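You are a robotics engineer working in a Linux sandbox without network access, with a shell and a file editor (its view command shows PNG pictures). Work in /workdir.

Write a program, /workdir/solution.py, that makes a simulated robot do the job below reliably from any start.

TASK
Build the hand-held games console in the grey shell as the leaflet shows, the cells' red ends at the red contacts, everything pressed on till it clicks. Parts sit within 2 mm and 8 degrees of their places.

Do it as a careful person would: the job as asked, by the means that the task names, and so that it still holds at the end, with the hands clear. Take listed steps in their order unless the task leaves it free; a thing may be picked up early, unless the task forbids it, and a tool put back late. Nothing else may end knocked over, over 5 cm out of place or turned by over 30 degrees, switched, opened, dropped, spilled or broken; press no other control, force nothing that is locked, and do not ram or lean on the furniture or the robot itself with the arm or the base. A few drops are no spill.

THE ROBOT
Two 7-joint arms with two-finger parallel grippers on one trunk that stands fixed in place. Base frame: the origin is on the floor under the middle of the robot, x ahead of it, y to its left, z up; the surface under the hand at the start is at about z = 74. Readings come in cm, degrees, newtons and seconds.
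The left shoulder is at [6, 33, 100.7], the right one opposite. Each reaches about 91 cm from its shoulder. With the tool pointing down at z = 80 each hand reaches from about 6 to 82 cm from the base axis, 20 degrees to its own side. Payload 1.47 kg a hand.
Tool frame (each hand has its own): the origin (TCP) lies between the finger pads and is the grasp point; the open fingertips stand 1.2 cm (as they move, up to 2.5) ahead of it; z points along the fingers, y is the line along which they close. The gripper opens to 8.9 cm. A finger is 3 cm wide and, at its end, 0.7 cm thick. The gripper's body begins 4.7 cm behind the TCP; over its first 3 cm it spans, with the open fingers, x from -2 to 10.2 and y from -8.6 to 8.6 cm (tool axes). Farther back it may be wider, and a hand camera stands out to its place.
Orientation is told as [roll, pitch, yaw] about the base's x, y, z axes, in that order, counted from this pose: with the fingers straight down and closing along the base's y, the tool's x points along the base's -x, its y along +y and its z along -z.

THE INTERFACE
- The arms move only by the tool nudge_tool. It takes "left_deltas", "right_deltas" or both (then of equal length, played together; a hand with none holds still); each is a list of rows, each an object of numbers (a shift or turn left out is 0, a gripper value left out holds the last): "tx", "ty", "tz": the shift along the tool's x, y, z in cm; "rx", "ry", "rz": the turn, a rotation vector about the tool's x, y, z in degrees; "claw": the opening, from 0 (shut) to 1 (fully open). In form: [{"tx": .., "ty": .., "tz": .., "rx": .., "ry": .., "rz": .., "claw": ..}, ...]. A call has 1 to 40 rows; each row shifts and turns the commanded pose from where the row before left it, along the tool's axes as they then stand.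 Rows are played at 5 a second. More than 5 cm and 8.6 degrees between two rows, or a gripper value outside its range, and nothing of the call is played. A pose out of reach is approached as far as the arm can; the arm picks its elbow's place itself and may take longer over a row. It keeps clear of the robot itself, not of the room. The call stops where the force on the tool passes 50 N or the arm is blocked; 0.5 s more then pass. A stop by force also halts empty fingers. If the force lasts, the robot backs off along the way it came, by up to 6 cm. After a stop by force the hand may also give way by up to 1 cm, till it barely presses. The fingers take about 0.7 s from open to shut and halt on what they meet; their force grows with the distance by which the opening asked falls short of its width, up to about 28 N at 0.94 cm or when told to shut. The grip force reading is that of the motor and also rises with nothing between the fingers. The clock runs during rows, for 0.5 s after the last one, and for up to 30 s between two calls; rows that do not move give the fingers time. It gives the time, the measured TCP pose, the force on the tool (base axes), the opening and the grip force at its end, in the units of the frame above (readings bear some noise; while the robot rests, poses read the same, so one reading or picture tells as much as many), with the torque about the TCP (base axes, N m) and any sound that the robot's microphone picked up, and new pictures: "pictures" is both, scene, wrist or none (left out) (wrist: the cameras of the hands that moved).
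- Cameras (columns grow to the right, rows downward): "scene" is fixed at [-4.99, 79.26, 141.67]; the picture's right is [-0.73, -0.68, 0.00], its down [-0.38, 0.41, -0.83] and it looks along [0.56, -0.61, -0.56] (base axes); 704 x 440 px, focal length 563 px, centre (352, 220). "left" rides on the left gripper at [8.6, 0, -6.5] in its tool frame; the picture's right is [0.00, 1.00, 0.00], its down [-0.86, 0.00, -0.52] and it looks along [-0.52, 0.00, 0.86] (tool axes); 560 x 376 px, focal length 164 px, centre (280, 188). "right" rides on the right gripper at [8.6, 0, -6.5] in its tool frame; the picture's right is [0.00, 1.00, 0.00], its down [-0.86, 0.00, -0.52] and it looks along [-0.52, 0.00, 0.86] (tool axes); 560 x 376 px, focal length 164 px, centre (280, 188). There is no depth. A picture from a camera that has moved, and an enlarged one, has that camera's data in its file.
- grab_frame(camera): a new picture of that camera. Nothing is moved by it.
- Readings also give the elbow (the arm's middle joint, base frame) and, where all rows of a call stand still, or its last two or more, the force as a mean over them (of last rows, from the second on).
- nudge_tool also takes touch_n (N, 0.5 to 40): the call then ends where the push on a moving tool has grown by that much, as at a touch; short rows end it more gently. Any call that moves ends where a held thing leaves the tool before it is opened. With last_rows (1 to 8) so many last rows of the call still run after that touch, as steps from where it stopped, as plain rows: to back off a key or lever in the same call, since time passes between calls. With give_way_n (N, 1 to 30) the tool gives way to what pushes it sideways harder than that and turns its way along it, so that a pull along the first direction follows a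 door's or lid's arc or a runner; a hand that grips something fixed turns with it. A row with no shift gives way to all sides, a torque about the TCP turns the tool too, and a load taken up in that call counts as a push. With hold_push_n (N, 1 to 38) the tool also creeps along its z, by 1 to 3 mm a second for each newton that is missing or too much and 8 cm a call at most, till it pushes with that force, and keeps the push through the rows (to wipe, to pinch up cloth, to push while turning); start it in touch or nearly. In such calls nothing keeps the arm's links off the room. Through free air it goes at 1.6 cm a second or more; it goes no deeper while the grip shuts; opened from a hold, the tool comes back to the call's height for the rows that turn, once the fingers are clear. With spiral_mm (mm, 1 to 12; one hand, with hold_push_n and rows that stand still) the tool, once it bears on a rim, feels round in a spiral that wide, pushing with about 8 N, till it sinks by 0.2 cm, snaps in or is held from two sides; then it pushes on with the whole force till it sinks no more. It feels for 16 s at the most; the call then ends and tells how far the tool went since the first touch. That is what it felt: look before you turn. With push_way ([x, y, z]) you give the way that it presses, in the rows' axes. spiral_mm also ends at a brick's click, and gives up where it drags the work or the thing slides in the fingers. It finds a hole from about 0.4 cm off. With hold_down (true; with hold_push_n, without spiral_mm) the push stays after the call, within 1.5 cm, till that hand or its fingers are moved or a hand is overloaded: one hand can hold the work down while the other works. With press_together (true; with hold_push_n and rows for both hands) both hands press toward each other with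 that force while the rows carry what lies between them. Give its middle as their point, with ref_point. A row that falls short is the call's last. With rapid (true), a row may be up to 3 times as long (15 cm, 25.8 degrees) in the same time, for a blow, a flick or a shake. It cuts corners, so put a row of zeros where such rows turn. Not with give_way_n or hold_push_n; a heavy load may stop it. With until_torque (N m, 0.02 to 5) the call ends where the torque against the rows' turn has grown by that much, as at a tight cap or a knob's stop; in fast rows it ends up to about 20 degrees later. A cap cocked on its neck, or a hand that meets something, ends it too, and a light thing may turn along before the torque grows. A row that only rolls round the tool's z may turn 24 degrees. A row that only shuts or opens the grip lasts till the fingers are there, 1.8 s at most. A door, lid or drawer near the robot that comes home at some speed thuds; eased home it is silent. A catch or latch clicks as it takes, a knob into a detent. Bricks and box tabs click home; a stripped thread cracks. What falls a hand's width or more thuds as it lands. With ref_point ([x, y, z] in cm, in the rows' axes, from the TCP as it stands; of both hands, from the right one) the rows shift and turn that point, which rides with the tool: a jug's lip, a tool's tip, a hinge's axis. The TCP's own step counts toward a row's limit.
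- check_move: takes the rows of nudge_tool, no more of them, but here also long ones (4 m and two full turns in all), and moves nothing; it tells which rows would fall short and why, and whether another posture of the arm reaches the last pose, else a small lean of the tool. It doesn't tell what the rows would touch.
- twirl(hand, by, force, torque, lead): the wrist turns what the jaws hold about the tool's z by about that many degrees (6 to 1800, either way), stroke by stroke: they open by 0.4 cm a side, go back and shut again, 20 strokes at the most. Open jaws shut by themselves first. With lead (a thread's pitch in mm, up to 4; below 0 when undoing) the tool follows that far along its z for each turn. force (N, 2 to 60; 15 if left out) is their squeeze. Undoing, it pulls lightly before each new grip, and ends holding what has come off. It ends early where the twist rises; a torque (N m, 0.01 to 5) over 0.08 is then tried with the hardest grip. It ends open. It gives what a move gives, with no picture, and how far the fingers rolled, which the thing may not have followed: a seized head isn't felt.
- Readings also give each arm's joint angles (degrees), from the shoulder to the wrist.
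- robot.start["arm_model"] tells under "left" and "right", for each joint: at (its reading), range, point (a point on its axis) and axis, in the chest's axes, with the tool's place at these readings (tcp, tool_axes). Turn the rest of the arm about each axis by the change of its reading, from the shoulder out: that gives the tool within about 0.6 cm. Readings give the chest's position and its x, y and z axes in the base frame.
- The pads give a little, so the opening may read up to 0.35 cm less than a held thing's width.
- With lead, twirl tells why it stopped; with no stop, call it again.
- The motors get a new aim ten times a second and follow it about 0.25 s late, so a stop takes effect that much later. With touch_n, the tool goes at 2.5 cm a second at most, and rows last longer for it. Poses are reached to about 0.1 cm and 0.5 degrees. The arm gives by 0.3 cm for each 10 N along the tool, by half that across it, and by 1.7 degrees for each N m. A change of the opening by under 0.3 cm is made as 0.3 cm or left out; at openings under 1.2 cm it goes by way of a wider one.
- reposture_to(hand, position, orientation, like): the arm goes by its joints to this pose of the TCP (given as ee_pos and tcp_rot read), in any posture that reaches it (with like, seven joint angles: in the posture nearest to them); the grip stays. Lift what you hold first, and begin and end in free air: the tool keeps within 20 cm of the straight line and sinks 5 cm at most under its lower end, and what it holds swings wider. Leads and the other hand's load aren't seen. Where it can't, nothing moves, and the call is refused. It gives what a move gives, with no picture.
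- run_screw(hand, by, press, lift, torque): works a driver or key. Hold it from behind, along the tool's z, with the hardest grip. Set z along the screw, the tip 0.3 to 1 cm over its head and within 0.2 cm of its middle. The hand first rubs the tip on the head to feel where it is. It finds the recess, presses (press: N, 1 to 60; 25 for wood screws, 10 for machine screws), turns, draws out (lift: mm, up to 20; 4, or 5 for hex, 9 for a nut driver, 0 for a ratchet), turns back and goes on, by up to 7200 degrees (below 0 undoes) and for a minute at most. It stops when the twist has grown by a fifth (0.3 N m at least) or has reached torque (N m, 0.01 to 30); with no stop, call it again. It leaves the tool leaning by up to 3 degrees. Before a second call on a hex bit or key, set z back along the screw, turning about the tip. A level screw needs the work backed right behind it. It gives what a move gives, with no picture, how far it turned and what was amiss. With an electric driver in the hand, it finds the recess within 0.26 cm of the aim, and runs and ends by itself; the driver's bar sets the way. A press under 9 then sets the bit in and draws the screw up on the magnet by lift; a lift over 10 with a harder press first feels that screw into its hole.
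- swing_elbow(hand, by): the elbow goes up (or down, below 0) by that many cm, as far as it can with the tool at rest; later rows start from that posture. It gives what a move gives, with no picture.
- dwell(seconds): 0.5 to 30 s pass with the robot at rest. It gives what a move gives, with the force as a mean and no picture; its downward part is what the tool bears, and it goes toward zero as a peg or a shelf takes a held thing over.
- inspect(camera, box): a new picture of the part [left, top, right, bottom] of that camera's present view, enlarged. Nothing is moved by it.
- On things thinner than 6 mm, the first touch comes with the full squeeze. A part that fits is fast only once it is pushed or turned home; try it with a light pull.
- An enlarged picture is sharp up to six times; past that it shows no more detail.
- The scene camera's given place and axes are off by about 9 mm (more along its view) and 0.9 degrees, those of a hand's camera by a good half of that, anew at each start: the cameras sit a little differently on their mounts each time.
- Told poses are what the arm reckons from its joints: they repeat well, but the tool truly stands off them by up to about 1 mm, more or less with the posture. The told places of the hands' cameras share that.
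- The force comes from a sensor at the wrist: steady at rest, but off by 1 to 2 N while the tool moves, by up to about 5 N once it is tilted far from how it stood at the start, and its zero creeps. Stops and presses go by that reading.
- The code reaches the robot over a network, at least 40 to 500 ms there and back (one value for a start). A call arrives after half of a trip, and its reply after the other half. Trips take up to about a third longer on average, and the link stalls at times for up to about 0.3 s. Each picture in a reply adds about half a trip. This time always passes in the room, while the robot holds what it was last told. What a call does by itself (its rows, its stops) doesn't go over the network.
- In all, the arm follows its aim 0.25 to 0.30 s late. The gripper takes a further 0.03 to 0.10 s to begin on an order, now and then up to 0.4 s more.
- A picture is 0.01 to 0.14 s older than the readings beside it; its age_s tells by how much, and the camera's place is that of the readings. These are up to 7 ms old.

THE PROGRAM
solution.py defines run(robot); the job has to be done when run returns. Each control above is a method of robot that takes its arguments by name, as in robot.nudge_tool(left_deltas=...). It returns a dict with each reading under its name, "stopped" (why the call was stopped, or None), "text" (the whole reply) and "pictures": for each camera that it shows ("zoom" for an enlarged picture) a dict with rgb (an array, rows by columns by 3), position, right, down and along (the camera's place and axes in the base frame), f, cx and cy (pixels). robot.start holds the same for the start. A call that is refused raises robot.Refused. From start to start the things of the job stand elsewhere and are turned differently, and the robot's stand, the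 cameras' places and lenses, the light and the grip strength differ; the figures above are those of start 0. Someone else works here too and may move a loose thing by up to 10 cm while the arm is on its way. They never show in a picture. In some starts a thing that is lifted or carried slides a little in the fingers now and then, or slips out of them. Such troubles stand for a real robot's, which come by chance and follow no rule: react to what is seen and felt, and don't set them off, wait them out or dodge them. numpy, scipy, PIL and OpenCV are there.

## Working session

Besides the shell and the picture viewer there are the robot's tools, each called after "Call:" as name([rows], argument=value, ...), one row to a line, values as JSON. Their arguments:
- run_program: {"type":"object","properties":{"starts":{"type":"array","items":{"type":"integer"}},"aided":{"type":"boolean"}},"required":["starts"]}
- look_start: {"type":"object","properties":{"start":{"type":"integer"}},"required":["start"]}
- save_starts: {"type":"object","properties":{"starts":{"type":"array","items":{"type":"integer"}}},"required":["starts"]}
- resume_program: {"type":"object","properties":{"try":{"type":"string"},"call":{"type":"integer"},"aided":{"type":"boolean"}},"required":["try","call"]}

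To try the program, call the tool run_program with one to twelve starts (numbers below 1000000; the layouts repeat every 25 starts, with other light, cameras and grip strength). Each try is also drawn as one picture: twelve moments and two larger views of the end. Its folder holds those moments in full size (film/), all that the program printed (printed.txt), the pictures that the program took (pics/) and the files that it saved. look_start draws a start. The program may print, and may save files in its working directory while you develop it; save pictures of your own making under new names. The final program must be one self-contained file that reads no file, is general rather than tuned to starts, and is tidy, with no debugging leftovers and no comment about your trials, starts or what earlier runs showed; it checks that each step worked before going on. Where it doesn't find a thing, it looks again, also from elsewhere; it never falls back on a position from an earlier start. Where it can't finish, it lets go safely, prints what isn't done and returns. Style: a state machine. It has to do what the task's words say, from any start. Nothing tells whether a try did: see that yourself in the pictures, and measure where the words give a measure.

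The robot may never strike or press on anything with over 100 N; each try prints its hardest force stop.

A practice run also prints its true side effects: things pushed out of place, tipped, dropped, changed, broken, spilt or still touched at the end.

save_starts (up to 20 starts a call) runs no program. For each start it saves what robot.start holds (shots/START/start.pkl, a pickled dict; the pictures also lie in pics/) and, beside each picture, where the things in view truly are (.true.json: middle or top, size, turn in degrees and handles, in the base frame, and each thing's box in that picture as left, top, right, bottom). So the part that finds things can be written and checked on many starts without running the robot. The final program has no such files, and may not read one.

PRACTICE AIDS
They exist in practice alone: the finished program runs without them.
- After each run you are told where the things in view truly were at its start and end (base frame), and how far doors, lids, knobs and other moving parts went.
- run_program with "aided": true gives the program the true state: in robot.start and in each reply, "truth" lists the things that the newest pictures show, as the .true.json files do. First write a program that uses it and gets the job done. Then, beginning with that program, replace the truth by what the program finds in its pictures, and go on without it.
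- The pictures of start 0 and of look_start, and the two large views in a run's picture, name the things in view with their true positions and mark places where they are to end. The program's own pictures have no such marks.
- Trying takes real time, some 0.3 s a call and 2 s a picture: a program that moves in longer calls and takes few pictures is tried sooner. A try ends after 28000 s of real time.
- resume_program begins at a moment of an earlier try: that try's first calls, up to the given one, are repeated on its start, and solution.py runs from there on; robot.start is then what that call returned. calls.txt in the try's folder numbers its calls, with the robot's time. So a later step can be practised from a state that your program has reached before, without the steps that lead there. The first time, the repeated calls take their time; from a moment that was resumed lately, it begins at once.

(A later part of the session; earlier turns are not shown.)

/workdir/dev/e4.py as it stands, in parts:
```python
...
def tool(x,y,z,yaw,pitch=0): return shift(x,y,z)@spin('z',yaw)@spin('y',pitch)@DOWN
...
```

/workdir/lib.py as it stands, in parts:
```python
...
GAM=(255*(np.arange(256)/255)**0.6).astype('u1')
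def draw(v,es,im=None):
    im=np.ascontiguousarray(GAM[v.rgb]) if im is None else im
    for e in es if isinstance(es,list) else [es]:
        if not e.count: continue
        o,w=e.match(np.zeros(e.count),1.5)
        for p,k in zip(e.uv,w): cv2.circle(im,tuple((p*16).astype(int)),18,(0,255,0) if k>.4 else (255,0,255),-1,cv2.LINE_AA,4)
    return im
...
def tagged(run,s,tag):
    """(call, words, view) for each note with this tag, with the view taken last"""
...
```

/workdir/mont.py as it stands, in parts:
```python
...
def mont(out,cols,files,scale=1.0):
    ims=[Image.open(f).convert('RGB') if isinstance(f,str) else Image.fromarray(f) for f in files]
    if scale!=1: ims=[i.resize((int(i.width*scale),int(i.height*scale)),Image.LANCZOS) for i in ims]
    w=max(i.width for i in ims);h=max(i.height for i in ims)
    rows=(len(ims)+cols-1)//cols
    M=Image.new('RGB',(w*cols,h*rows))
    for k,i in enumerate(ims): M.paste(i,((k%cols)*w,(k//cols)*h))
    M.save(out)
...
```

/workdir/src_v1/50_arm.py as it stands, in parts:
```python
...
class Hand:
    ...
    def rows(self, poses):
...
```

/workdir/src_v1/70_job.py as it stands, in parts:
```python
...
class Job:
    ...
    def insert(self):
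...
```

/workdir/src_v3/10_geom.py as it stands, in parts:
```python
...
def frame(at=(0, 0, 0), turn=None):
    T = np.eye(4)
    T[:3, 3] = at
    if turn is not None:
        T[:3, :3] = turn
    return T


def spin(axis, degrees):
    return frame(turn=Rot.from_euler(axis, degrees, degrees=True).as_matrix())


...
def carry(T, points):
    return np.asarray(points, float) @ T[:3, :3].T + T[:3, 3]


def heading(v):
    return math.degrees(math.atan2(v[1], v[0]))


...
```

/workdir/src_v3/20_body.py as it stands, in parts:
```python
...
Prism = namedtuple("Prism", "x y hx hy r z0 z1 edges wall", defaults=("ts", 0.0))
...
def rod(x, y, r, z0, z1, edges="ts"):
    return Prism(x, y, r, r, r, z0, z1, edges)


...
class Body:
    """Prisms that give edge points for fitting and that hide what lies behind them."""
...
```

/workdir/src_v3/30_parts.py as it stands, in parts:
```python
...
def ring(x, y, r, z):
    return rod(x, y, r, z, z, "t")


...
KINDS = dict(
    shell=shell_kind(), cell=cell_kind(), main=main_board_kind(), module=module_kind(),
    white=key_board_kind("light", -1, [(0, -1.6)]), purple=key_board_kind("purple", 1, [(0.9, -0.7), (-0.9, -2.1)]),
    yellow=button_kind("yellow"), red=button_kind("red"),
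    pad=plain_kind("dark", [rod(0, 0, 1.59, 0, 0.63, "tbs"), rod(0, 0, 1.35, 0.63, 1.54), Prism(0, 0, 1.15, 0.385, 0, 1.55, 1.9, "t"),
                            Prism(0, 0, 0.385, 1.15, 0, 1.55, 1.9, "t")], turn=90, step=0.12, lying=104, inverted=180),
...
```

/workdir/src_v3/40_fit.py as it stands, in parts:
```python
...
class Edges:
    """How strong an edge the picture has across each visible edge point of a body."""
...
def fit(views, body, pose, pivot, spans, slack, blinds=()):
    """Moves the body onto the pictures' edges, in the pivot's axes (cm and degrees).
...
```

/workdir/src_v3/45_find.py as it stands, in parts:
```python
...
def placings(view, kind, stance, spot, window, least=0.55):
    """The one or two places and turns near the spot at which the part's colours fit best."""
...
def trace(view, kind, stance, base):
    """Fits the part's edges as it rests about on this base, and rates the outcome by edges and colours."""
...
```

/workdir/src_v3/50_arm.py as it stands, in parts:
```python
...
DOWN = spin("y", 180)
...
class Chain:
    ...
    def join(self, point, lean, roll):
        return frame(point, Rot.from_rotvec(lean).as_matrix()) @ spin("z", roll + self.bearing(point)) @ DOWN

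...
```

```bash
cd /workdir && sed -n 270,523p src/70_job.py; cat lib.py; cat dev/log.py dev/full.py
```

```text
        elif thing.stance != thing.mounting:
            plan = planner.tipping(thing, thing.base)
        self.plan = plan or cheapest([planner.staging(thing, seatings), planner.dragging(thing)])
        if not self.plan:
            return self.make_room
        self.note("=====", self.steps[0].title, "seat" if self.like is not None else "stage" if self.plan.grip else "drag", self.plan.hand.side, round(self.plan.cost, 1))  # DEV
        return self.approach

    def make_room(self):
        """A part can't be found, taken or seated as things stand: the shell is moved, once in a step."""
        self.note("MAKE ROOM")  # DEV
        if self.made_room or self.bench.shell.lost:
            return self.give_up
        self.made_room, self.shell_set, self.thing.lost = True, False, True
        return self.choose

    def approach(self):
        """Brings the open fingers over the part and checks that it lies as planned for."""
        thing, hand = self.thing, self.use(self.plan.hand)
        before, stance = thing.base, thing.stance
        self.go(hand, hand.chain.within_reach(before @ shift(z=HOVER) @ self.plan.hold), self.plan.gap)
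        thing.lost = not self.relocate()
        self.bench.refuted += [before[:3, 3]] * thing.lost
        if thing is self.bench.shell:
            self.bench.place_shell(thing.base)
        moved = norm(thing.base[:3, 3] - before[:3, 3]) > 0.8 or angle_between(thing.base, before) > 8 or thing.stance != stance
        self.revisions = self.revisions + 1 if moved else 0
        return self.choose if thing.lost or moved else self.grasp if self.plan.grip else self.drag

    def grasp(self):
        thing, plan, hand = self.thing, self.plan, self.hand
        goal, doubt = thing.base @ plan.hold, 0.25 * self.bench.perched(thing)
        hand.move(thing.base @ shift(z=2.6) @ plan.hold, 0.5)
        unloaded = hand.force[2]
        hand.move(raised(goal, -doubt), 0.45, touch_n=6)
        if hand.near(goal, 0.35 + doubt, 3):
            hand.grip(0)
        if hand.clicked:
            return self.release
        if not hand.near(goal, 0.5 + doubt, 3) or abs(hand.gap - plan.grip.width) > 0.4:
            self.note("GRASP FAILED", hand.gap, show(inv(goal) @ hand.pose))  # DEV
            self.planner.failed.append((hand, goal))
            self.let_go(plan.gap)
            return self.choose
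        base = inv(hand.pose) @ thing.base
        base[1, 3] = inv(plan.hold)[1, 3]
        hand.load = Load(thing, base, hand.gap)
        hand.move(hand.chain.within_reach(thing.base @ shift(z=1.5) @ inv(base)), 0.75)
        self.note("weight", thing.name, round(unloaded - hand.force[2], 1))  # DEV
        if doubt and unloaded - hand.force[2] > 2.2:
            return self.put_back
        return self.set_down if self.like is None else self.align

    def put_back(self):
        """The shell has come along with the part. If that sits squarely on its seat, it is fast there."""
        hand, goal = self.hand, self.thing.base @ self.plan.hold
        hand.move(raised(goal, -0.5), 0.3, touch_n=6)
        self.planner.failed.append((hand, goal))
        self.let_go(self.plan.gap)
        return self.check if self.steps[0].clicks and self.over_seat(self.thing) else self.choose

    def drag(self):
        """Presses lightly on a far part and draws it nearer."""
        thing, plan, hand = self.thing, self.plan, self.hand
        start = thing.base @ plan.hold
        hand.move(raised(start, 1.2), 0.5, touch_n=4)
        if hand.move(raised(start, -0.5), 0.25, touch_n=2):
            end = raised(plan.goal @ plan.hold, hand.pose[2, 3] - start[2, 3])
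            hand.move(end, 0.4, hold_push_n=4, push_way=(-hand.pose[2, :3]).tolist())
            thing.base = shift(*(hand.pose - start)[:2, 3]) @ thing.base
        self.planner.failed.append((hand, start))
        thing.lost = True
        self.let_go(plan.gap)
        return self.choose

    def set_down(self):
        """Sets the held part on the table; where something is in the way, the place is given up."""
        thing, plan, hand = self.thing, self.plan, self.hand
        goal = plan.goal @ inv(hand.load.base)
        self.go(hand, raised(goal, 3.5))
        hand.move(raised(goal, 0.8), 0.5, touch_n=4)
        if hand.near(raised(goal, 0.8), 0.4, 3):
            hand.move(raised(goal, -0.4), 0.2, touch_n=3)
        self.note("set down at", hand.pose[2, 3] - goal[2, 3])  # DEV
        if hand.pose[2, 3] > goal[2, 3] + 1.3:
            self.planner.failed.append((hand, goal))
            return self.put_aside
        pose = hand.carried()
        self.let_go(plan.gap)
        thing.stance, base = thing.kind.standing(pose)
        thing.base = self.bench.levelled(base)
        if thing is self.bench.shell:
            self.bench.place_shell(thing.base)
            self.shell_set = True
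        return self.choose

    def put_aside(self):
        """Picks a free place nearby for the held part, so that it can be taken anew."""
        hand = self.hand
        held = self.plan._replace(hold=inv(hand.load.base))
        plans = itertools.islice(self.planner.landings(self.thing, held, hand.pose[:2, 3]), 25)
        plan = cheapest(p._replace(cost=self.planner.cost(hand, p.goal @ p.hold, p.gap, self.bench.blocks(self.thing))
                                   + angle_between(p.goal @ p.hold, hand.pose) / 200) for p in plans)
        self.note("PUT ASIDE", plan and show(plan.goal))  # DEV
        if not plan:
            return self.give_up
        self.plan = plan
        return self.set_down

    def recover(self):
        """After a blocked or refused move: rises clear and starts the step anew."""
        hand = self.hand
        hand.move(hand.chain.within_reach(raised(hand.pose, 3)), 0.5, touch_n=15)
        if self.plan:
            self.planner.failed += [(hand, base @ self.plan.hold) for base in (self.thing.base, self.plan.goal)]
        return self.put_aside if hand.load else self.choose if self.bench.inland.any() else self.survey

    # ------------------------------------------------------------ states: building a part in

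    def align(self):
        """Brings the held part over its seat by what the camera shows."""
        hand, entry = self.hand, self.steps[0].entry
        self.go(hand, raised(self.seated_tool(), entry + 2.5))
        for span, height in ((0.6, 1.0), (0.15, 0.15)):
            view = hand.look(np.vstack([carry(hand.carried(), self.thing.kind.hull), self.round_seat()]), 1.0)
            if self.measure_hold(view) > (1 if self.regrips < 2 else 1.7) and self.regrips < 5:
                hand.play([{}])
                self.regrips += 1
                return self.put_aside
            if not self.measure_shell(view, span, [(self.thing.kind.body, hand.carried())]):
                self.bench.shell.lost = True
                return self.put_aside
            hand.move(raised(self.seated_tool(), entry + height), 0.35)
        return self.lay_cell if self.thing.name == "cell" else self.lower

    def report(self, what):  # DEV
        self.note(what, show(inv(self.seat() @ self.like) @ self.hand.pose @ self.hand.load.base))  # DEV

    def lower(self):
        """Lets the part down. While it stands on its pins or rim, it is set down anew a little to each side, and at last eased round."""
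        hand = self.hand
        for probe, aside in enumerate(PROBES):
            aim = self.seated_tool() @ aside
            if probe:
                hand.move(raised(aim, self.height() + 0.9), 0.3)
            hand.move(raised(aim, -0.5), 0.25, touch_n=3)
            self.report("probe" if probe else "touch")  # DEV
            hand.push(6)
            self.report("push 6")  # DEV
            if hand.clicked or not CAUGHT < self.height() < 1.1:
                break
        else:
            hand.push(10, spiral_mm=3)
            self.report("spiral")  # DEV
        return self.press if hand.clicked or -0.35 < self.height() <= CAUGHT else self.back_off

    def press(self):
        """Presses the part on till it clicks."""
        hand, step = self.hand, self.steps[0]
        for force in PRESSES if step.clicks else PRESSES[:1]:
            if not hand.clicked:
                hand.push(force)
                self.report("push %d" % force)  # DEV
        hand.push(2)
        self.report("push 2")  # DEV
        return self.back_off if step.clicks and not hand.clicked else self.release

    def release(self):
        """Takes the hand off the seated part."""
        self.let_go(self.hand.gap + 0.6, 3.5)
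        return self.check

    def back_off(self):
        """The part didn't go home: lifts it off, to aim again or to take it anew."""
        hand = self.hand
        self.note("BACK OFF")  # DEV
        hand.move(raised(hand.pose, self.steps[0].entry + 2.5 - self.height()), 0.4)
        self.misses += 1
        if self.misses < 2:
            return self.align
        self.planner.failed.append((hand, self.seated_tool()))
        return self.put_aside

    def lay_cell(self):
        """The fingers have no room beside a seated cell: it is laid on its clips and pressed in with the shut fingertips."""
        hand = self.hand
        hand.move(raised(self.seated_tool(), 1.25), 0.25, touch_n=3)
        self.report("low")  # DEV
        if self.height() > 1.5:
            return self.back_off
        self.let_go(2.25, 2.5)
        self.thing.base = raised(self.seat(), 0.6)
        return self.press_loose

    def press_loose(self):
        """Presses a part that lies on its seat home with the fingertips."""
        hand, thing, plan = self.use(self.plan.hand), self.thing, self.plan
        top = carry(thing.rest, thing.kind.hull)[:, 2].max()
        grip = plan.grip._replace(width=plan.grip.width - 2.2 if plan.grip.width > 4 else 0, tip=top)
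        tool = plan.goal @ holding(grip, heading(-plan.hold[:3, 0]))
        self.go(hand, raised(tool, 2.4), grip.width)
        touched = hand.move(raised(tool, -0.3), 0.25, touch_n=3) and hand.pose[2, 3] < tool[2, 3] + 1
        self.note("touch", show(inv(tool) @ hand.pose))  # DEV
        for force in PRESSES if touched else ():
            if not hand.clicked:
                hand.push(force)
                self.note("push %d" % force, show(inv(tool) @ hand.pose))  # DEV
        hand.clicked &= hand.pose[2, 3] < tool[2, 3] + 0.25
        hand.move(raised(hand.pose, 3.5), 0.7)
        self.presses += 1
        self.bench.refuted += [self.seat()[:3, 3]] * (not touched)
        return self.check if hand.clicked else self.unseated

    def check(self):
        """A part that has clicked is home; a board has to show squarely on its pins."""
        thing, bench = self.thing, self.bench
        if not self.steps[0].clicks:
            view, seat = self.hand.look(self.round_seat(), 0.5), self.seat()
            found = fit([view], thing.kind.body, seat @ thing.rest, seat, (0.5, 0.5, 0, 0, 0, 3), (0.5, 0.5, 0, 0, 0, 3))
            self.note("after", round(found.score, 2), found.count, show(inv(seat) @ found.pose))  # DEV
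            if not self.on_pins(found):
                self.measure_shell(view, 0.5, [(thing.kind.body, found.pose)])
            if not self.on_pins(found):
                return self.unseated
        thing.fixed = inv(bench.shell.base) @ self.seat()
        bench.place_shell(bench.shell.base)
        self.steps.pop(0)
        self.progress()
        return self.choose

    def unseated(self):
        """The part was let go of but isn't home: it has to be found and taken again."""
        self.note("UNSEATED")  # DEV
        self.planner.failed.append((self.hand, self.hand.pose))
        self.thing.base, self.thing.lost = self.seat(), True
        return self.choose

    # ------------------------------------------------------------ states: ending

    def finish(self):
        for hand in self.hands:
            self.park(hand)
        print("The console is built.")

    def give_up(self):
        print("Not done:", ", ".join(step.title for step in self.steps))
        try:
            if self.hand.load:
                self.hand.move(raised(self.hand.pose, TABLE_LEVEL - self.hand.carried()[2, 3] - 1), 0.4, touch_n=3)
                self.let_go(self.hand.gap + 0.8)
            for hand in self.hands:
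                self.park(hand)
        except Mishap as mishap:
            print("A hand could not be taken clear:", mishap)
import pickle,sys,time,glob,json
for f in sorted(glob.glob('/workdir/src/[0-8]*.py')): exec(compile(open(f).read(),f,'exec'))
from mont import mont
np.set_printoptions(precision=3,suppress=True,linewidth=170)
GAM=(255*(np.arange(256)/255)**0.6).astype('u1')
def draw(v,es,im=None):
    im=np.ascontiguousarray(GAM[v.rgb]) if im is None else im
    for e in es if isinstance(es,list) else [es]:
        if not e.count: continue
        o,w=e.match(np.zeros(e.count),1.5)
        for p,k in zip(e.uv,w): cv2.circle(im,tuple((p*16).astype(int)),18,(0,255,0) if k>.4 else (255,0,255),-1,cv2.LINE_AA,4)
    return im
def runlog(n):
    d=glob.glob('/workdir/runs/%03d_*'%n)[0]; return pickle.load(open(d+'/log.pkl','rb'))
def toolpose(r,side):
    return frame(r[side+'_ee_pos'],Rot.from_euler('xyz',r[side+'_tcp_rot'],degrees=True).as_matrix())@DOWN
def dimjac(e,P,pose):
    J=np.zeros((e.count,len(P),7)); g=e.slope@pose[:3,:3]
    for j,(row,s) in enumerate(zip(e.rows,g)):
        k=int(row[6]); p=P[k]; L=int(row[7]); d=row[:2]-(p.x,p.y)
        if L: n=np.array([row[4],-row[3]])
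        else:
            n=d-np.sign(d)*(p.hx-p.r,p.hy-p.r); n=n/(norm(n)+1e-9)
        J[j,k,0],J[j,k,1]=s[0],s[1]
        if L==ord('i'): J[j,k,6]=-s[:2]@n
        if p.r==p.hx==p.hy: J[j,k,2]=s[:2]@n
        else:
            J[j,k,2]=s[0]*np.sign(d[0]); J[j,k,3]=s[1]*np.sign(d[1])
        if L==ord('b'): J[j,k,4]=s[2]
        elif L: J[j,k,5]=s[2]
    return J.reshape(e.count,-1)
def survey_views(s,run=9):
    L=pickle.load(open('/workdir/runs/%03d_start%d/log.pkl'%(run,s),'rb')); cal={k:r for n,k,r in L if n=='cal'}
    off={h:L[0][2]['pictures'][h]['position']-(toolpose(L[0][2],h)@MOUNT)[:3,3] for h in cal}
    V=[];T={}
    for n,k,r in L:
        if n=='cal': continue
        for t in r.get('truth') or []: T[(t['name'],round(t['centre'][0]),round(t['centre'][1]))]=t
        if n=='inspect' and k['box'][1]==0:
            h=k['camera']; p=r['pictures']['zoom']; v=View(dict(p,position=p['position']-off[h]),cal[h]); v.blinds=[(gripper_blind(8.88),v.told@inv(MOUNT)@SIDEWAYS)]; V.append(v)
    return V,list(T.values())
KIND={'grey console shell':'shell','green main board':'main','white key board':'white','purple key board':'purple','teal lithium cell':'cell','blue computer module':'module','black direction pad':'pad','red button':'red','yellow button':'yellow','orange grip cover':'orange','cream grip cover':'cream','black screen cover':'screen','grey thumb cap':'cap','cream cell rest':'rest'}
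def runviews(run,s):
    L=pickle.load(open(glob.glob('/workdir/runs/%03d_start%d/log.pkl'%(run,s))[0],'rb')); n=-1; V={}
    for name,k,r in L:
        if name=='view':
            v=View(last['pictures']['zoom']); v.pose,v.tool,v.gap,v.table=r; v.side=k; v.pose=shift(*v.tool[:3,2]*(.09 if run<12 else 0))@v.pose; v.blinds=[(gripper_blind(v.gap),v.tool@SIDEWAYS)]; v.truth=last.get('truth'); V[n]=v
        else: n+=1; last=r
    return V
def show(T): return '[%.2f %.2f %.2f | %.1f %.1f %.1f]'%(*T[:3,3],*Rot.from_matrix(T[:3,:3]).as_rotvec(degrees=True))
PAL=dict(table=(90,130,100),dark=(40,40,40),light=(230,230,230),cream=(230,210,160),green=(0,150,0),teal=(0,200,200),blue=(0,0,255),purple=(150,0,200),red=(255,0,0),yellow=(255,255,0),orange=(255,130,0),unseen=(0,0,0))
def labelpic(v): return np.array([PAL[c] for c in COLOURS],'u1')[colour_labels(v)]
def tagged(run,s,tag):
    """(call, words, view) for each note with this tag, with the view taken last"""
    V=runviews(run,s); out=[]; n=None; title=None
    for l in open(glob.glob('/workdir/runs/%03d_start%d/calls.log'%(run,s))[0]):
        w=l.split()
        if l[0]=='#' and w[2]=='inspe': n=int(w[0][1:])
        if w[0]=='>' and w[1]==tag: out.append((n,w[2:],V[n]))
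    return out

import pickle as _pk, time as _time, sys
class _Log:
    def __init__(s,r): s._r=r; s.start=r.start; s.Refused=r.Refused; s.n=0; s.log=[('start',{},r.start)]; s.t=0; s.f=open('calls.log','w')
    def __getattr__(s,name):
        def call(**k):
            t=_time.time()
            try: r=getattr(s._r,name)(**k)
            except s.Refused as e:
                print('#%d+ %s REFUSED %s %s'%(s.n,name,e,np.round(k.get('position',0),1)),file=s.f,flush=True); raise
            s.n+=1; s.log.append((name,k,r)); s.t=r.get('time',s.t)
            h='left' if 'left_deltas' in k else 'right' if 'right_deltas' in k else k.get('hand')
            o={a:(round(b,2) if isinstance(b,float) else b) for a,b in k.items() if 'deltas' not in a and a not in('position','like','orientation','box','hand')}
            m='#%d t%.1f %s %s'%(s.n,s.t,name[:5],o or '')
            if h and h+'_ee_pos' in r:
                std=('time','left_','right_','chest','left joints','right joints','stops so far','truth')
                m+=' %s n%d %s %s F%s g%.2f/%.0f J3 %.0f J7 %.0f'%(h[0],len(k.get(h+'_deltas',[])),r[h+'_ee_pos'],r[h+'_tcp_rot'],r[h+'_wrist_force'],r[h+'_finger_gap'],r[h+'_grasp_force'],r[h+'_joint angles'][2],r[h+'_joint angles'][6])
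                m+=' '+' | '.join(l for l in r['text'].split('\n') if not l.startswith(std))
            print(m,'rt%.1f'%(_time.time()-t),file=s.f,flush=True)
            return r
        return call
    def note(s,*a): print('   >',*a,file=s.f,flush=True)
    def save(s): _pk.dump(s.log,open('log.pkl','wb'))
np.set_printoptions(precision=2,suppress=True,linewidth=170)
STATES={}
def run(robot):
    robot=_Log(robot)
    try: go(robot)
    finally: robot.save(); _pk.dump(STATES,open('states.pkl','wb'))
def show(T): return '[%.2f %.2f %.2f | %.1f %.1f %.1f]'%(*T[:3,3],*Rot.from_matrix(T[:3,:3]).as_rotvec(degrees=True))
def dump(job):
    b=job.bench
    return dict(hands=[(h.correction,h.table,h.told_offset) for h in job.hands],things=[(t.stance,t.base,t.fixed,t.lost,t.stances) for t in b.things],relief=b.relief.astype('f2'),inland=b.inland.astype('f2'),n=len(job.steps),shell=job.shell_set)
_choose=Job.choose
def _c(job):
    r=job.hands[0].robot; STATES[r.n]=dump(job); r.note('choose at',r.n); return _choose(job)
Job.choose=_c
def resumed(robot,run,call):
    d='/workdir/runs/%s/'%run; S=_pk.load(open(d+'states.pkl','rb'))[call]; start=_pk.load(open(d+'log.pkl','rb'))[0][2]
    now=robot.start; robot.start=start; job=Job(robot); b=job.bench; robot.n=call
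    for h,x in zip(job.hands,S['hands']): h.correction,h.table,h.told_offset=x; h.calibrated=True; h.play([{}])
    for t,x in zip(b.things,S['things']): t.stance,t.base,t.fixed,t.lost,t.stances=x
    b.relief,b.inland=S['relief'].astype(float),S['inland'].astype(float); job.steps=STEPS[len(STEPS)-S['n']:]; job.shell_set=S['shell']
    survey=job.survey
    def first(): job.survey=survey; return job.choose
    job.survey=first
    return job
def go(robot): Job(robot).run()
```

```bash
cd /workdir && ls runs | tail -30 | tr '\n' ' '; echo; grep -n "pad" runs/021_start16/calls.log | cut -c1-220 | head -60; cat mont.py
```

```text
016_start30 016_start33 017_start25 017_start27 017_start28 017_start29 017_start31 017_start32 017_start34 017_start35 017_start36 017_start51 018_start33 018_start34 019_start31 019_start32 019_start34 019_start54 019_start56 019_start59 019_start60 019_start61 020_start12 020_start13 020_start14 020_start15 021_start15 021_start16 021_start17 021_start40 
40:   > pad upright False [48.72 19.19 74.00 | 0.0 -0.0 51.6]
407:   > ===== direction pad seat left 0.8
411:   > relocate pad [('u', 0.79, 0.52), ('u', 0.79, 0.53), ('u', 0.78, 0.51)] [0.01 -0.04 -0.00 | -0.0 0.0 23.5]
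413:   > ===== direction pad seat left 0.8
418:   > relocate pad [('u', 0.79, 0.5), ('u', 0.79, 0.5), ('u', 0.8, 0.5)] [0.01 0.01 -0.00 | 0.0 0.0 -0.0]
423:   > weight pad 0.1
427:   > held pad 0.4 211 [0.01 -0.01 0.00 | -0.0 -0.2 -0.0]
438:   > ===== direction pad seat left 0.7
441:   > relocate pad [('u', 0.8, 0.5), ('u', 0.8, 0.5), ('u', 0.79, 0.5)] [0.04 -0.04 -0.00 | 0.0 0.0 -1.3]
446:   > weight pad 0.3
450:   > held pad 0.4 206 [-0.03 -0.01 0.00 | -0.0 -0.1 -0.7]
461:   > ===== direction pad seat left 0.7
464:   > relocate pad [('u', 0.8, 0.5), ('u', 0.8, 0.5), ('u', 0.79, 0.5)] [0.01 -0.08 -0.00 | 0.0 0.0 -90.4]
469:   > weight pad 0.4
473:   > held pad 0.39 205 [-0.04 -0.02 0.00 | -0.0 -0.1 0.1]
477:   > held pad 0.38 208 [-0.00 0.00 0.00 | -0.0 -0.2 -1.0]
520:   > held pad 0.41 208 [-0.01 0.01 0.00 | -0.0 -0.1 -0.1]
524:   > held pad 0.4 208 [0.01 -0.00 0.00 | -0.0 -0.2 -0.5]
574:   > ===== direction pad seat right 0.7
580:   > relocate pad [('u', 0.85, 0.63), ('u', 0.85, 0.62), ('u', 0.88, 0.75)] [0.06 0.06 0.00 | 0.0 -0.0 -40.2]
582:   > ===== direction pad seat right 0.8
587:   > relocate pad [('u', 0.8, 0.74), ('u', 0.76, 0.6)] [-0.01 0.01 0.00 | 0.0 -0.0 0.2]
592:   > weight pad 0.2
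596:   > held pad 0.68 205 [-0.05 0.01 0.00 | -0.0 -0.0 0.6]
600:   > held pad 0.68 205 [0.00 0.00 0.00 | -0.0 0.0 -0.0]
import sys
from PIL import Image
def mont(out,cols,files,scale=1.0):
    ims=[Image.open(f).convert('RGB') if isinstance(f,str) else Image.fromarray(f) for f in files]
    if scale!=1: ims=[i.resize((int(i.width*scale),int(i.height*scale)),Image.LANCZOS) for i in ims]
    w=max(i.width for i in ims);h=max(i.height for i in ims)
    rows=(len(ims)+cols-1)//cols
    M=Image.new('RGB',(w*cols,h*rows))
    for k,i in enumerate(ims): M.paste(i,((k%cols)*w,(k//cols)*h))
    M.save(out)
if __name__=='__main__':
    mont(sys.argv[1],int(sys.argv[2]),sys.argv[4:],float(sys.argv[3]))
```

```bash
cd /workdir && cat > dev/t_pad.py <<'E'
import sys; sys.path.insert(0,'/workdir')
from lib import *
R=[x for x in tagged(21,16,'relocate') if x[1][0]=='pad']
H=[x for x in tagged(21,16,'held') if x[1][0]=='pad']
ims=[np.ascontiguousarray(GAM[v.rgb]) for n,w,v in R[:2]+R[-2:]+H[:1]+H[-2:-1]]
mont('v/pad.png',3,ims,1.0)
E
python dev/t_pad.py
```

```text
(no output)
```

View /workdir/v/pad.png

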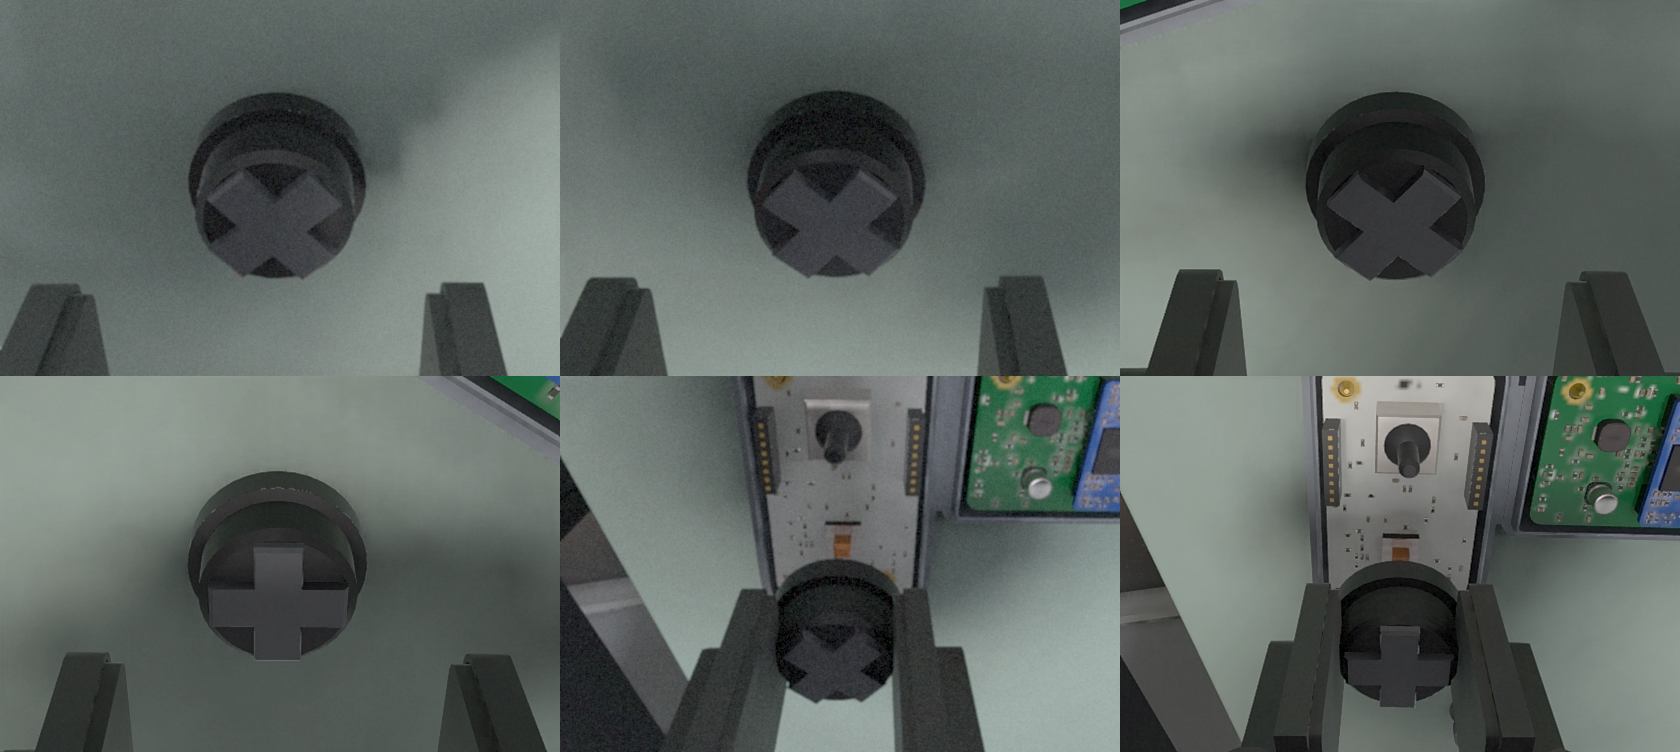

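```bash
cd /workdir && cat > dev/t_pad.py <<'E'
import sys; sys.path.insert(0,'/workdir')
from lib import *
import os
kind=KINDS['pad']; ims=[]
for run,s in [(21,15),(21,16),(21,17),(21,40),(20,12),(20,13),(20,14),(20,15),(19,31),(19,32),(19,34),(19,54),(19,56),(19,59),(19,60),(19,61)]:
    R=[x for x in tagged(run,s,'relocate') if x[1][0]=='pad']
    for n,w,v in R[:1]+R[-1:]:
        spot=carry(v.tool,[0,0,0]); spot[2]=74
        b=placings(v,kind,'upright',spot,1.5)
        if not b: print(run,s,'none'); continue
        b=frame(b[0][:3,3])@spin('z',heading(-v.tool[:3,0]))
        b=trace(v,kind,'upright',b).base
        S=[trace(v,kind,'upright',b@spin('z',t)) for t in range(0,90,10)]
        best=max(S,key=lambda s:s.edge)
        print(run,s,n,' '.join('%.2f'%s.edge for s in S),'turn to tool %.1f'%((heading((inv(v.tool@DOWN)@best.base)[:3,0])+45)%90-45))
        if len(ims)<6 and n==R[-1][0]: ims.append(draw(v,Edges(v,kind.body,best.base,0.1)))
mont('v/pad.png',3,ims,1.0)
E
python dev/t_pad.py
```

```text
21 15 277 0.78 0.63 0.63 0.62 0.63 0.64 0.64 0.64 0.78 turn to tool -15.3
21 15 277 0.78 0.63 0.63 0.62 0.63 0.64 0.64 0.64 0.78 turn to tool -15.3
21 16 272 0.53 0.52 0.52 0.52 0.58 0.58 0.52 0.53 0.52 turn to tool 41.9
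21 16 382 0.74 0.74 0.61 0.61 0.59 0.61 0.61 0.61 0.74 turn to tool 0.3
21 17 253 0.68 0.68 0.55 0.56 0.56 0.55 0.55 0.56 0.68 turn to tool 0.1
21 17 253 0.68 0.68 0.55 0.56 0.56 0.55 0.55 0.56 0.68 turn to tool 0.1
21 40 276 0.60 0.60 0.59 0.59 0.60 0.60 0.61 0.74 0.74 turn to tool -14.5
21 40 292 0.72 0.72 0.63 0.62 0.63 0.61 0.61 0.62 0.72 turn to tool 0.4
20 12 253 0.57 0.58 0.70 0.70 0.59 0.57 0.56 0.57 0.57 turn to tool 29.5
20 12 253 0.57 0.58 0.70 0.70 0.59 0.57 0.56 0.57 0.57 turn to tool 29.5
20 13 283 0.76 0.62 0.62 0.61 0.59 0.58 0.60 0.62 0.76 turn to tool -1.3
20 13 283 0.76 0.62 0.62 0.61 0.59 0.58 0.60 0.62 0.76 turn to tool -1.3
20 14 247 0.74 0.74 0.60 0.60 0.58 0.58 0.59 0.61 0.74 turn to tool 0.8
20 14 247 0.74 0.74 0.60 0.60 0.58 0.58 0.59 0.61 0.74 turn to tool 0.8
20 15 275 0.62 0.61 0.60 0.60 0.62 0.63 0.62 0.77 0.77 turn to tool -16.6
20 15 348 0.64 0.74 0.74 0.64 0.64 0.64 0.61 0.63 0.63 turn to tool 15.2
19 31 284 0.70 0.70 0.57 0.55 0.55 0.56 0.55 0.58 0.70 turn to tool -0.5
19 31 284 0.70 0.70 0.57 0.55 0.55 0.56 0.55 0.58 0.70 turn to tool -0.5
19 32 276 0.61 0.59 0.57 0.59 0.60 0.61 0.74 0.74 0.61 turn to tool -28.6
19 32 276 0.61 0.59 0.57 0.59 0.60 0.61 0.74 0.74 0.61 turn to tool -28.6
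19 34 250 0.72 0.59 0.59 0.56 0.56 0.55 0.58 0.59 0.72 turn to tool -0.3
19 34 250 0.72 0.59 0.59 0.56 0.56 0.55 0.58 0.59 0.72 turn to tool -0.3
19 54 285 0.72 0.72 0.62 0.60 0.58 0.58 0.59 0.61 0.72 turn to tool 0.3
19 54 285 0.72 0.72 0.62 0.60 0.58 0.58 0.59 0.61 0.72 turn to tool 0.3
19 56 287 0.69 0.69 0.57 0.55 0.55 0.56 0.56 0.57 0.69 turn to tool -0.3
19 56 287 0.69 0.69 0.57 0.55 0.55 0.56 0.56 0.57 0.69 turn to tool -0.3
19 59 253 0.75 0.75 0.60 0.58 0.58 0.57 0.58 0.60 0.75 turn to tool -0.2
19 59 253 0.75 0.75 0.60 0.58 0.58 0.57 0.58 0.60 0.75 turn to tool -0.2
19 60 293 0.54 0.54 0.54 0.53 0.55 0.61 0.61 0.54 0.54 turn to tool -30.9
19 60 311 0.52 0.51 0.50 0.50 0.51 0.51 0.51 0.61 0.61 turn to tool -15.4
19 61 282 0.75 0.75 0.62 0.63 0.63 0.61 0.63 0.64 0.75 turn to tool 0.7
19 61 282 0.75 0.75 0.62 0.63 0.63 0.61 0.63 0.64 0.75 turn to tool 0.7
```

View /workdir/v/pad.png

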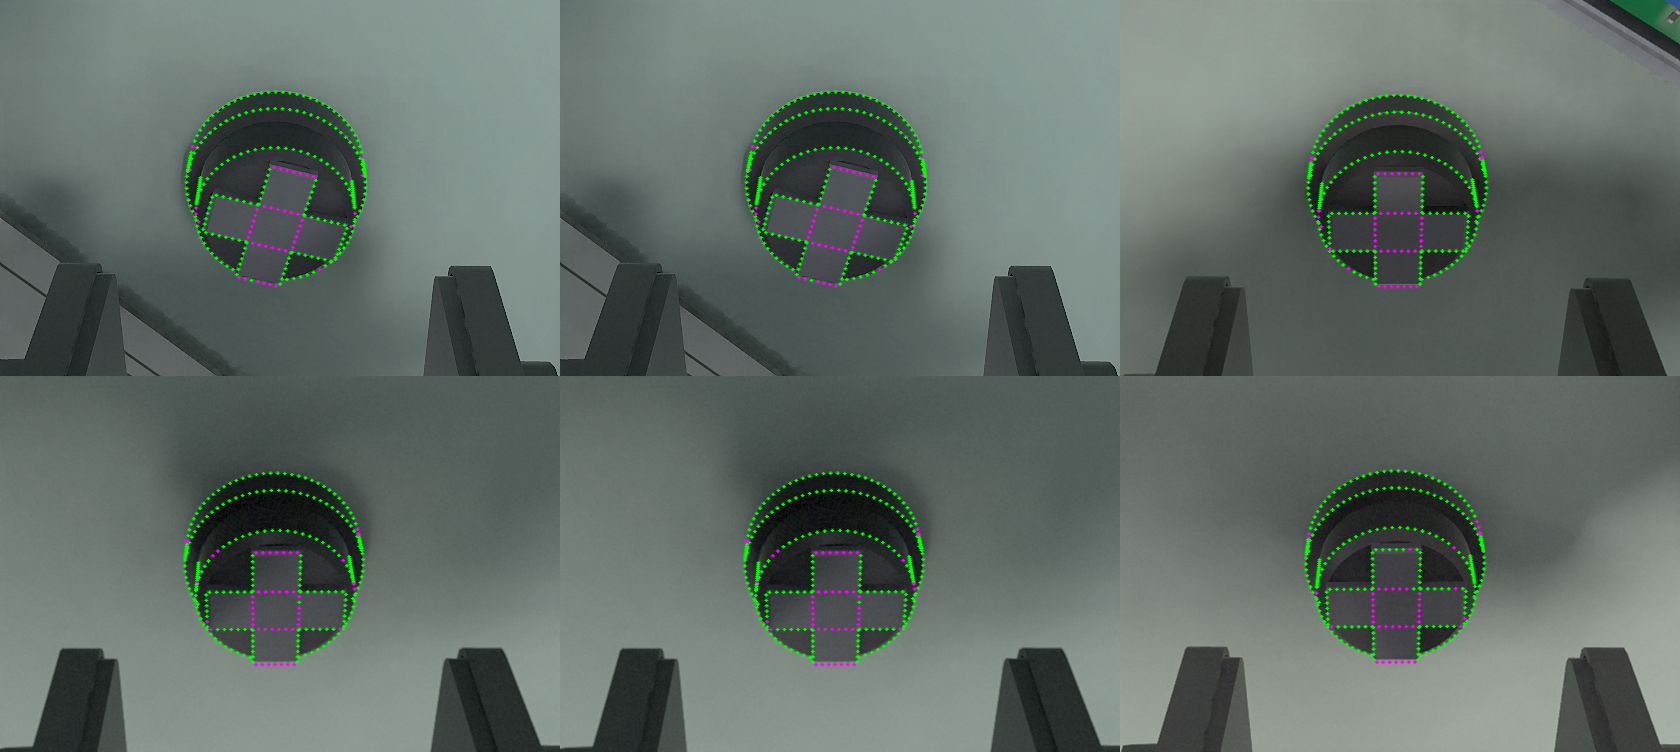

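```bash
cd /workdir && cat > dev/t_pad2.py <<'E'
import sys; sys.path.insert(0,'/workdir')
from lib import *
kind=KINDS['pad']; D=[]
for run,s in [(21,15),(21,16),(21,17),(21,40),(20,12),(20,13),(20,14),(20,15),(19,31),(19,32),(19,34),(19,54),(19,56),(19,59),(19,60),(19,61)]:
    R=[x for x in tagged(run,s,'relocate') if x[1][0]=='pad']
    for n,w,v in {r[0]:r for r in R[:1]+R[-1:]}.values():
        spot=carry(v.tool,[0,0,0]); spot[2]=74
        b=placings(v,kind,'upright',spot,1.5)[0]
        b=trace(v,kind,'upright',b).base
        best=max((trace(v,kind,'upright',b@spin('z',t)) for t in range(0,90,10)),key=lambda s:s.edge)
        D.append((v,best.base))
def body(p):
    r0,z0,r1,z1,L,W,z2,r2=p
    P=[rod(0,0,r0,0,z0,'tbs'),rod(0,0,r1,z0,z1,'ts'),Prism(0,0,L,W,0,z1+.01,z2,'t'),Prism(0,0,W,L,0,z1+.01,z2,'t')]
    if r2: P.append(ring(0,0,r2,z1+.005))
    return Body(P,0.12,lambda rows:np.abs(rows[:,:2]).max(1)>W+0.02)
def score(p,refit=False):
    B=body(p); S=[]
    for k,(v,b) in enumerate(D):
        f=fit([v],B,b,b,(0.03,0.03,0,0,0,1),(1,1,0,0,0,12)); S.append(f.score)
    return np.mean(S)
p=np.array([1.59,.63,1.35,1.54,1.15,.385,1.9,0]); best=score(p); print(best)
for rep in range(2):
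  for i in [6,4,5,3,2,1,0]:
    for d in (np.array([.03,-.03,.06,-.06,.1,-.1]) if rep==0 else np.array([.015,-.015])):
        q=p.copy(); q[i]+=d; s=score(q)
        if s>best+1e-4: best,p=s,q
    print(i,p,round(best,3),flush=True)
B=body(p); ims=[]
for v,b in D[:12:2]:
    f=fit([v],B,b,b,(0.03,0.03,0,0,0,1),(1,1,0,0,0,12)); ims.append(draw(v,Edges(v,B,f.pose,0.1)))
mont('v/pad.png',3,ims,1.0)
E
time python dev/t_pad2.py
```

```text
0.7592275445234711
6 [1.59  0.63  1.35  1.54  1.15  0.385 1.9   0.   ] 0.759
4 [1.59  0.63  1.35  1.54  1.08  0.385 1.9   0.   ] 0.789
5 [1.59  0.63  1.35  1.54  1.08  0.385 1.9   0.   ] 0.789
3 [1.59  0.63  1.35  1.54  1.08  0.385 1.9   0.   ] 0.789
2 [1.59  0.63  1.35  1.54  1.08  0.385 1.9   0.   ] 0.789
1 [1.59  0.63  1.35  1.54  1.08  0.385 1.9   0.   ] 0.789
0 [1.59  0.63  1.35  1.54  1.08  0.385 1.9   0.   ] 0.789
6 [1.59  0.63  1.35  1.54  1.08  0.385 1.915 0.   ] 0.79
4 [1.59  0.63  1.35  1.54  1.08  0.385 1.915 0.   ] 0.79
5 [1.59  0.63  1.35  1.54  1.08  0.385 1.915 0.   ] 0.79
3 [1.59  0.63  1.35  1.54  1.08  0.385 1.915 0.   ] 0.79
2 [1.59  0.63  1.35  1.54  1.08  0.385 1.915 0.   ] 0.79
1 [1.59  0.645 1.35  1.54  1.08  0.385 1.915 0.   ] 0.793
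0 [1.59  0.645 1.35  1.54  1.08  0.385 1.915 0.   ] 0.793
real	0m37.956s
user	0m46.148s
sys	0m0.783s
```

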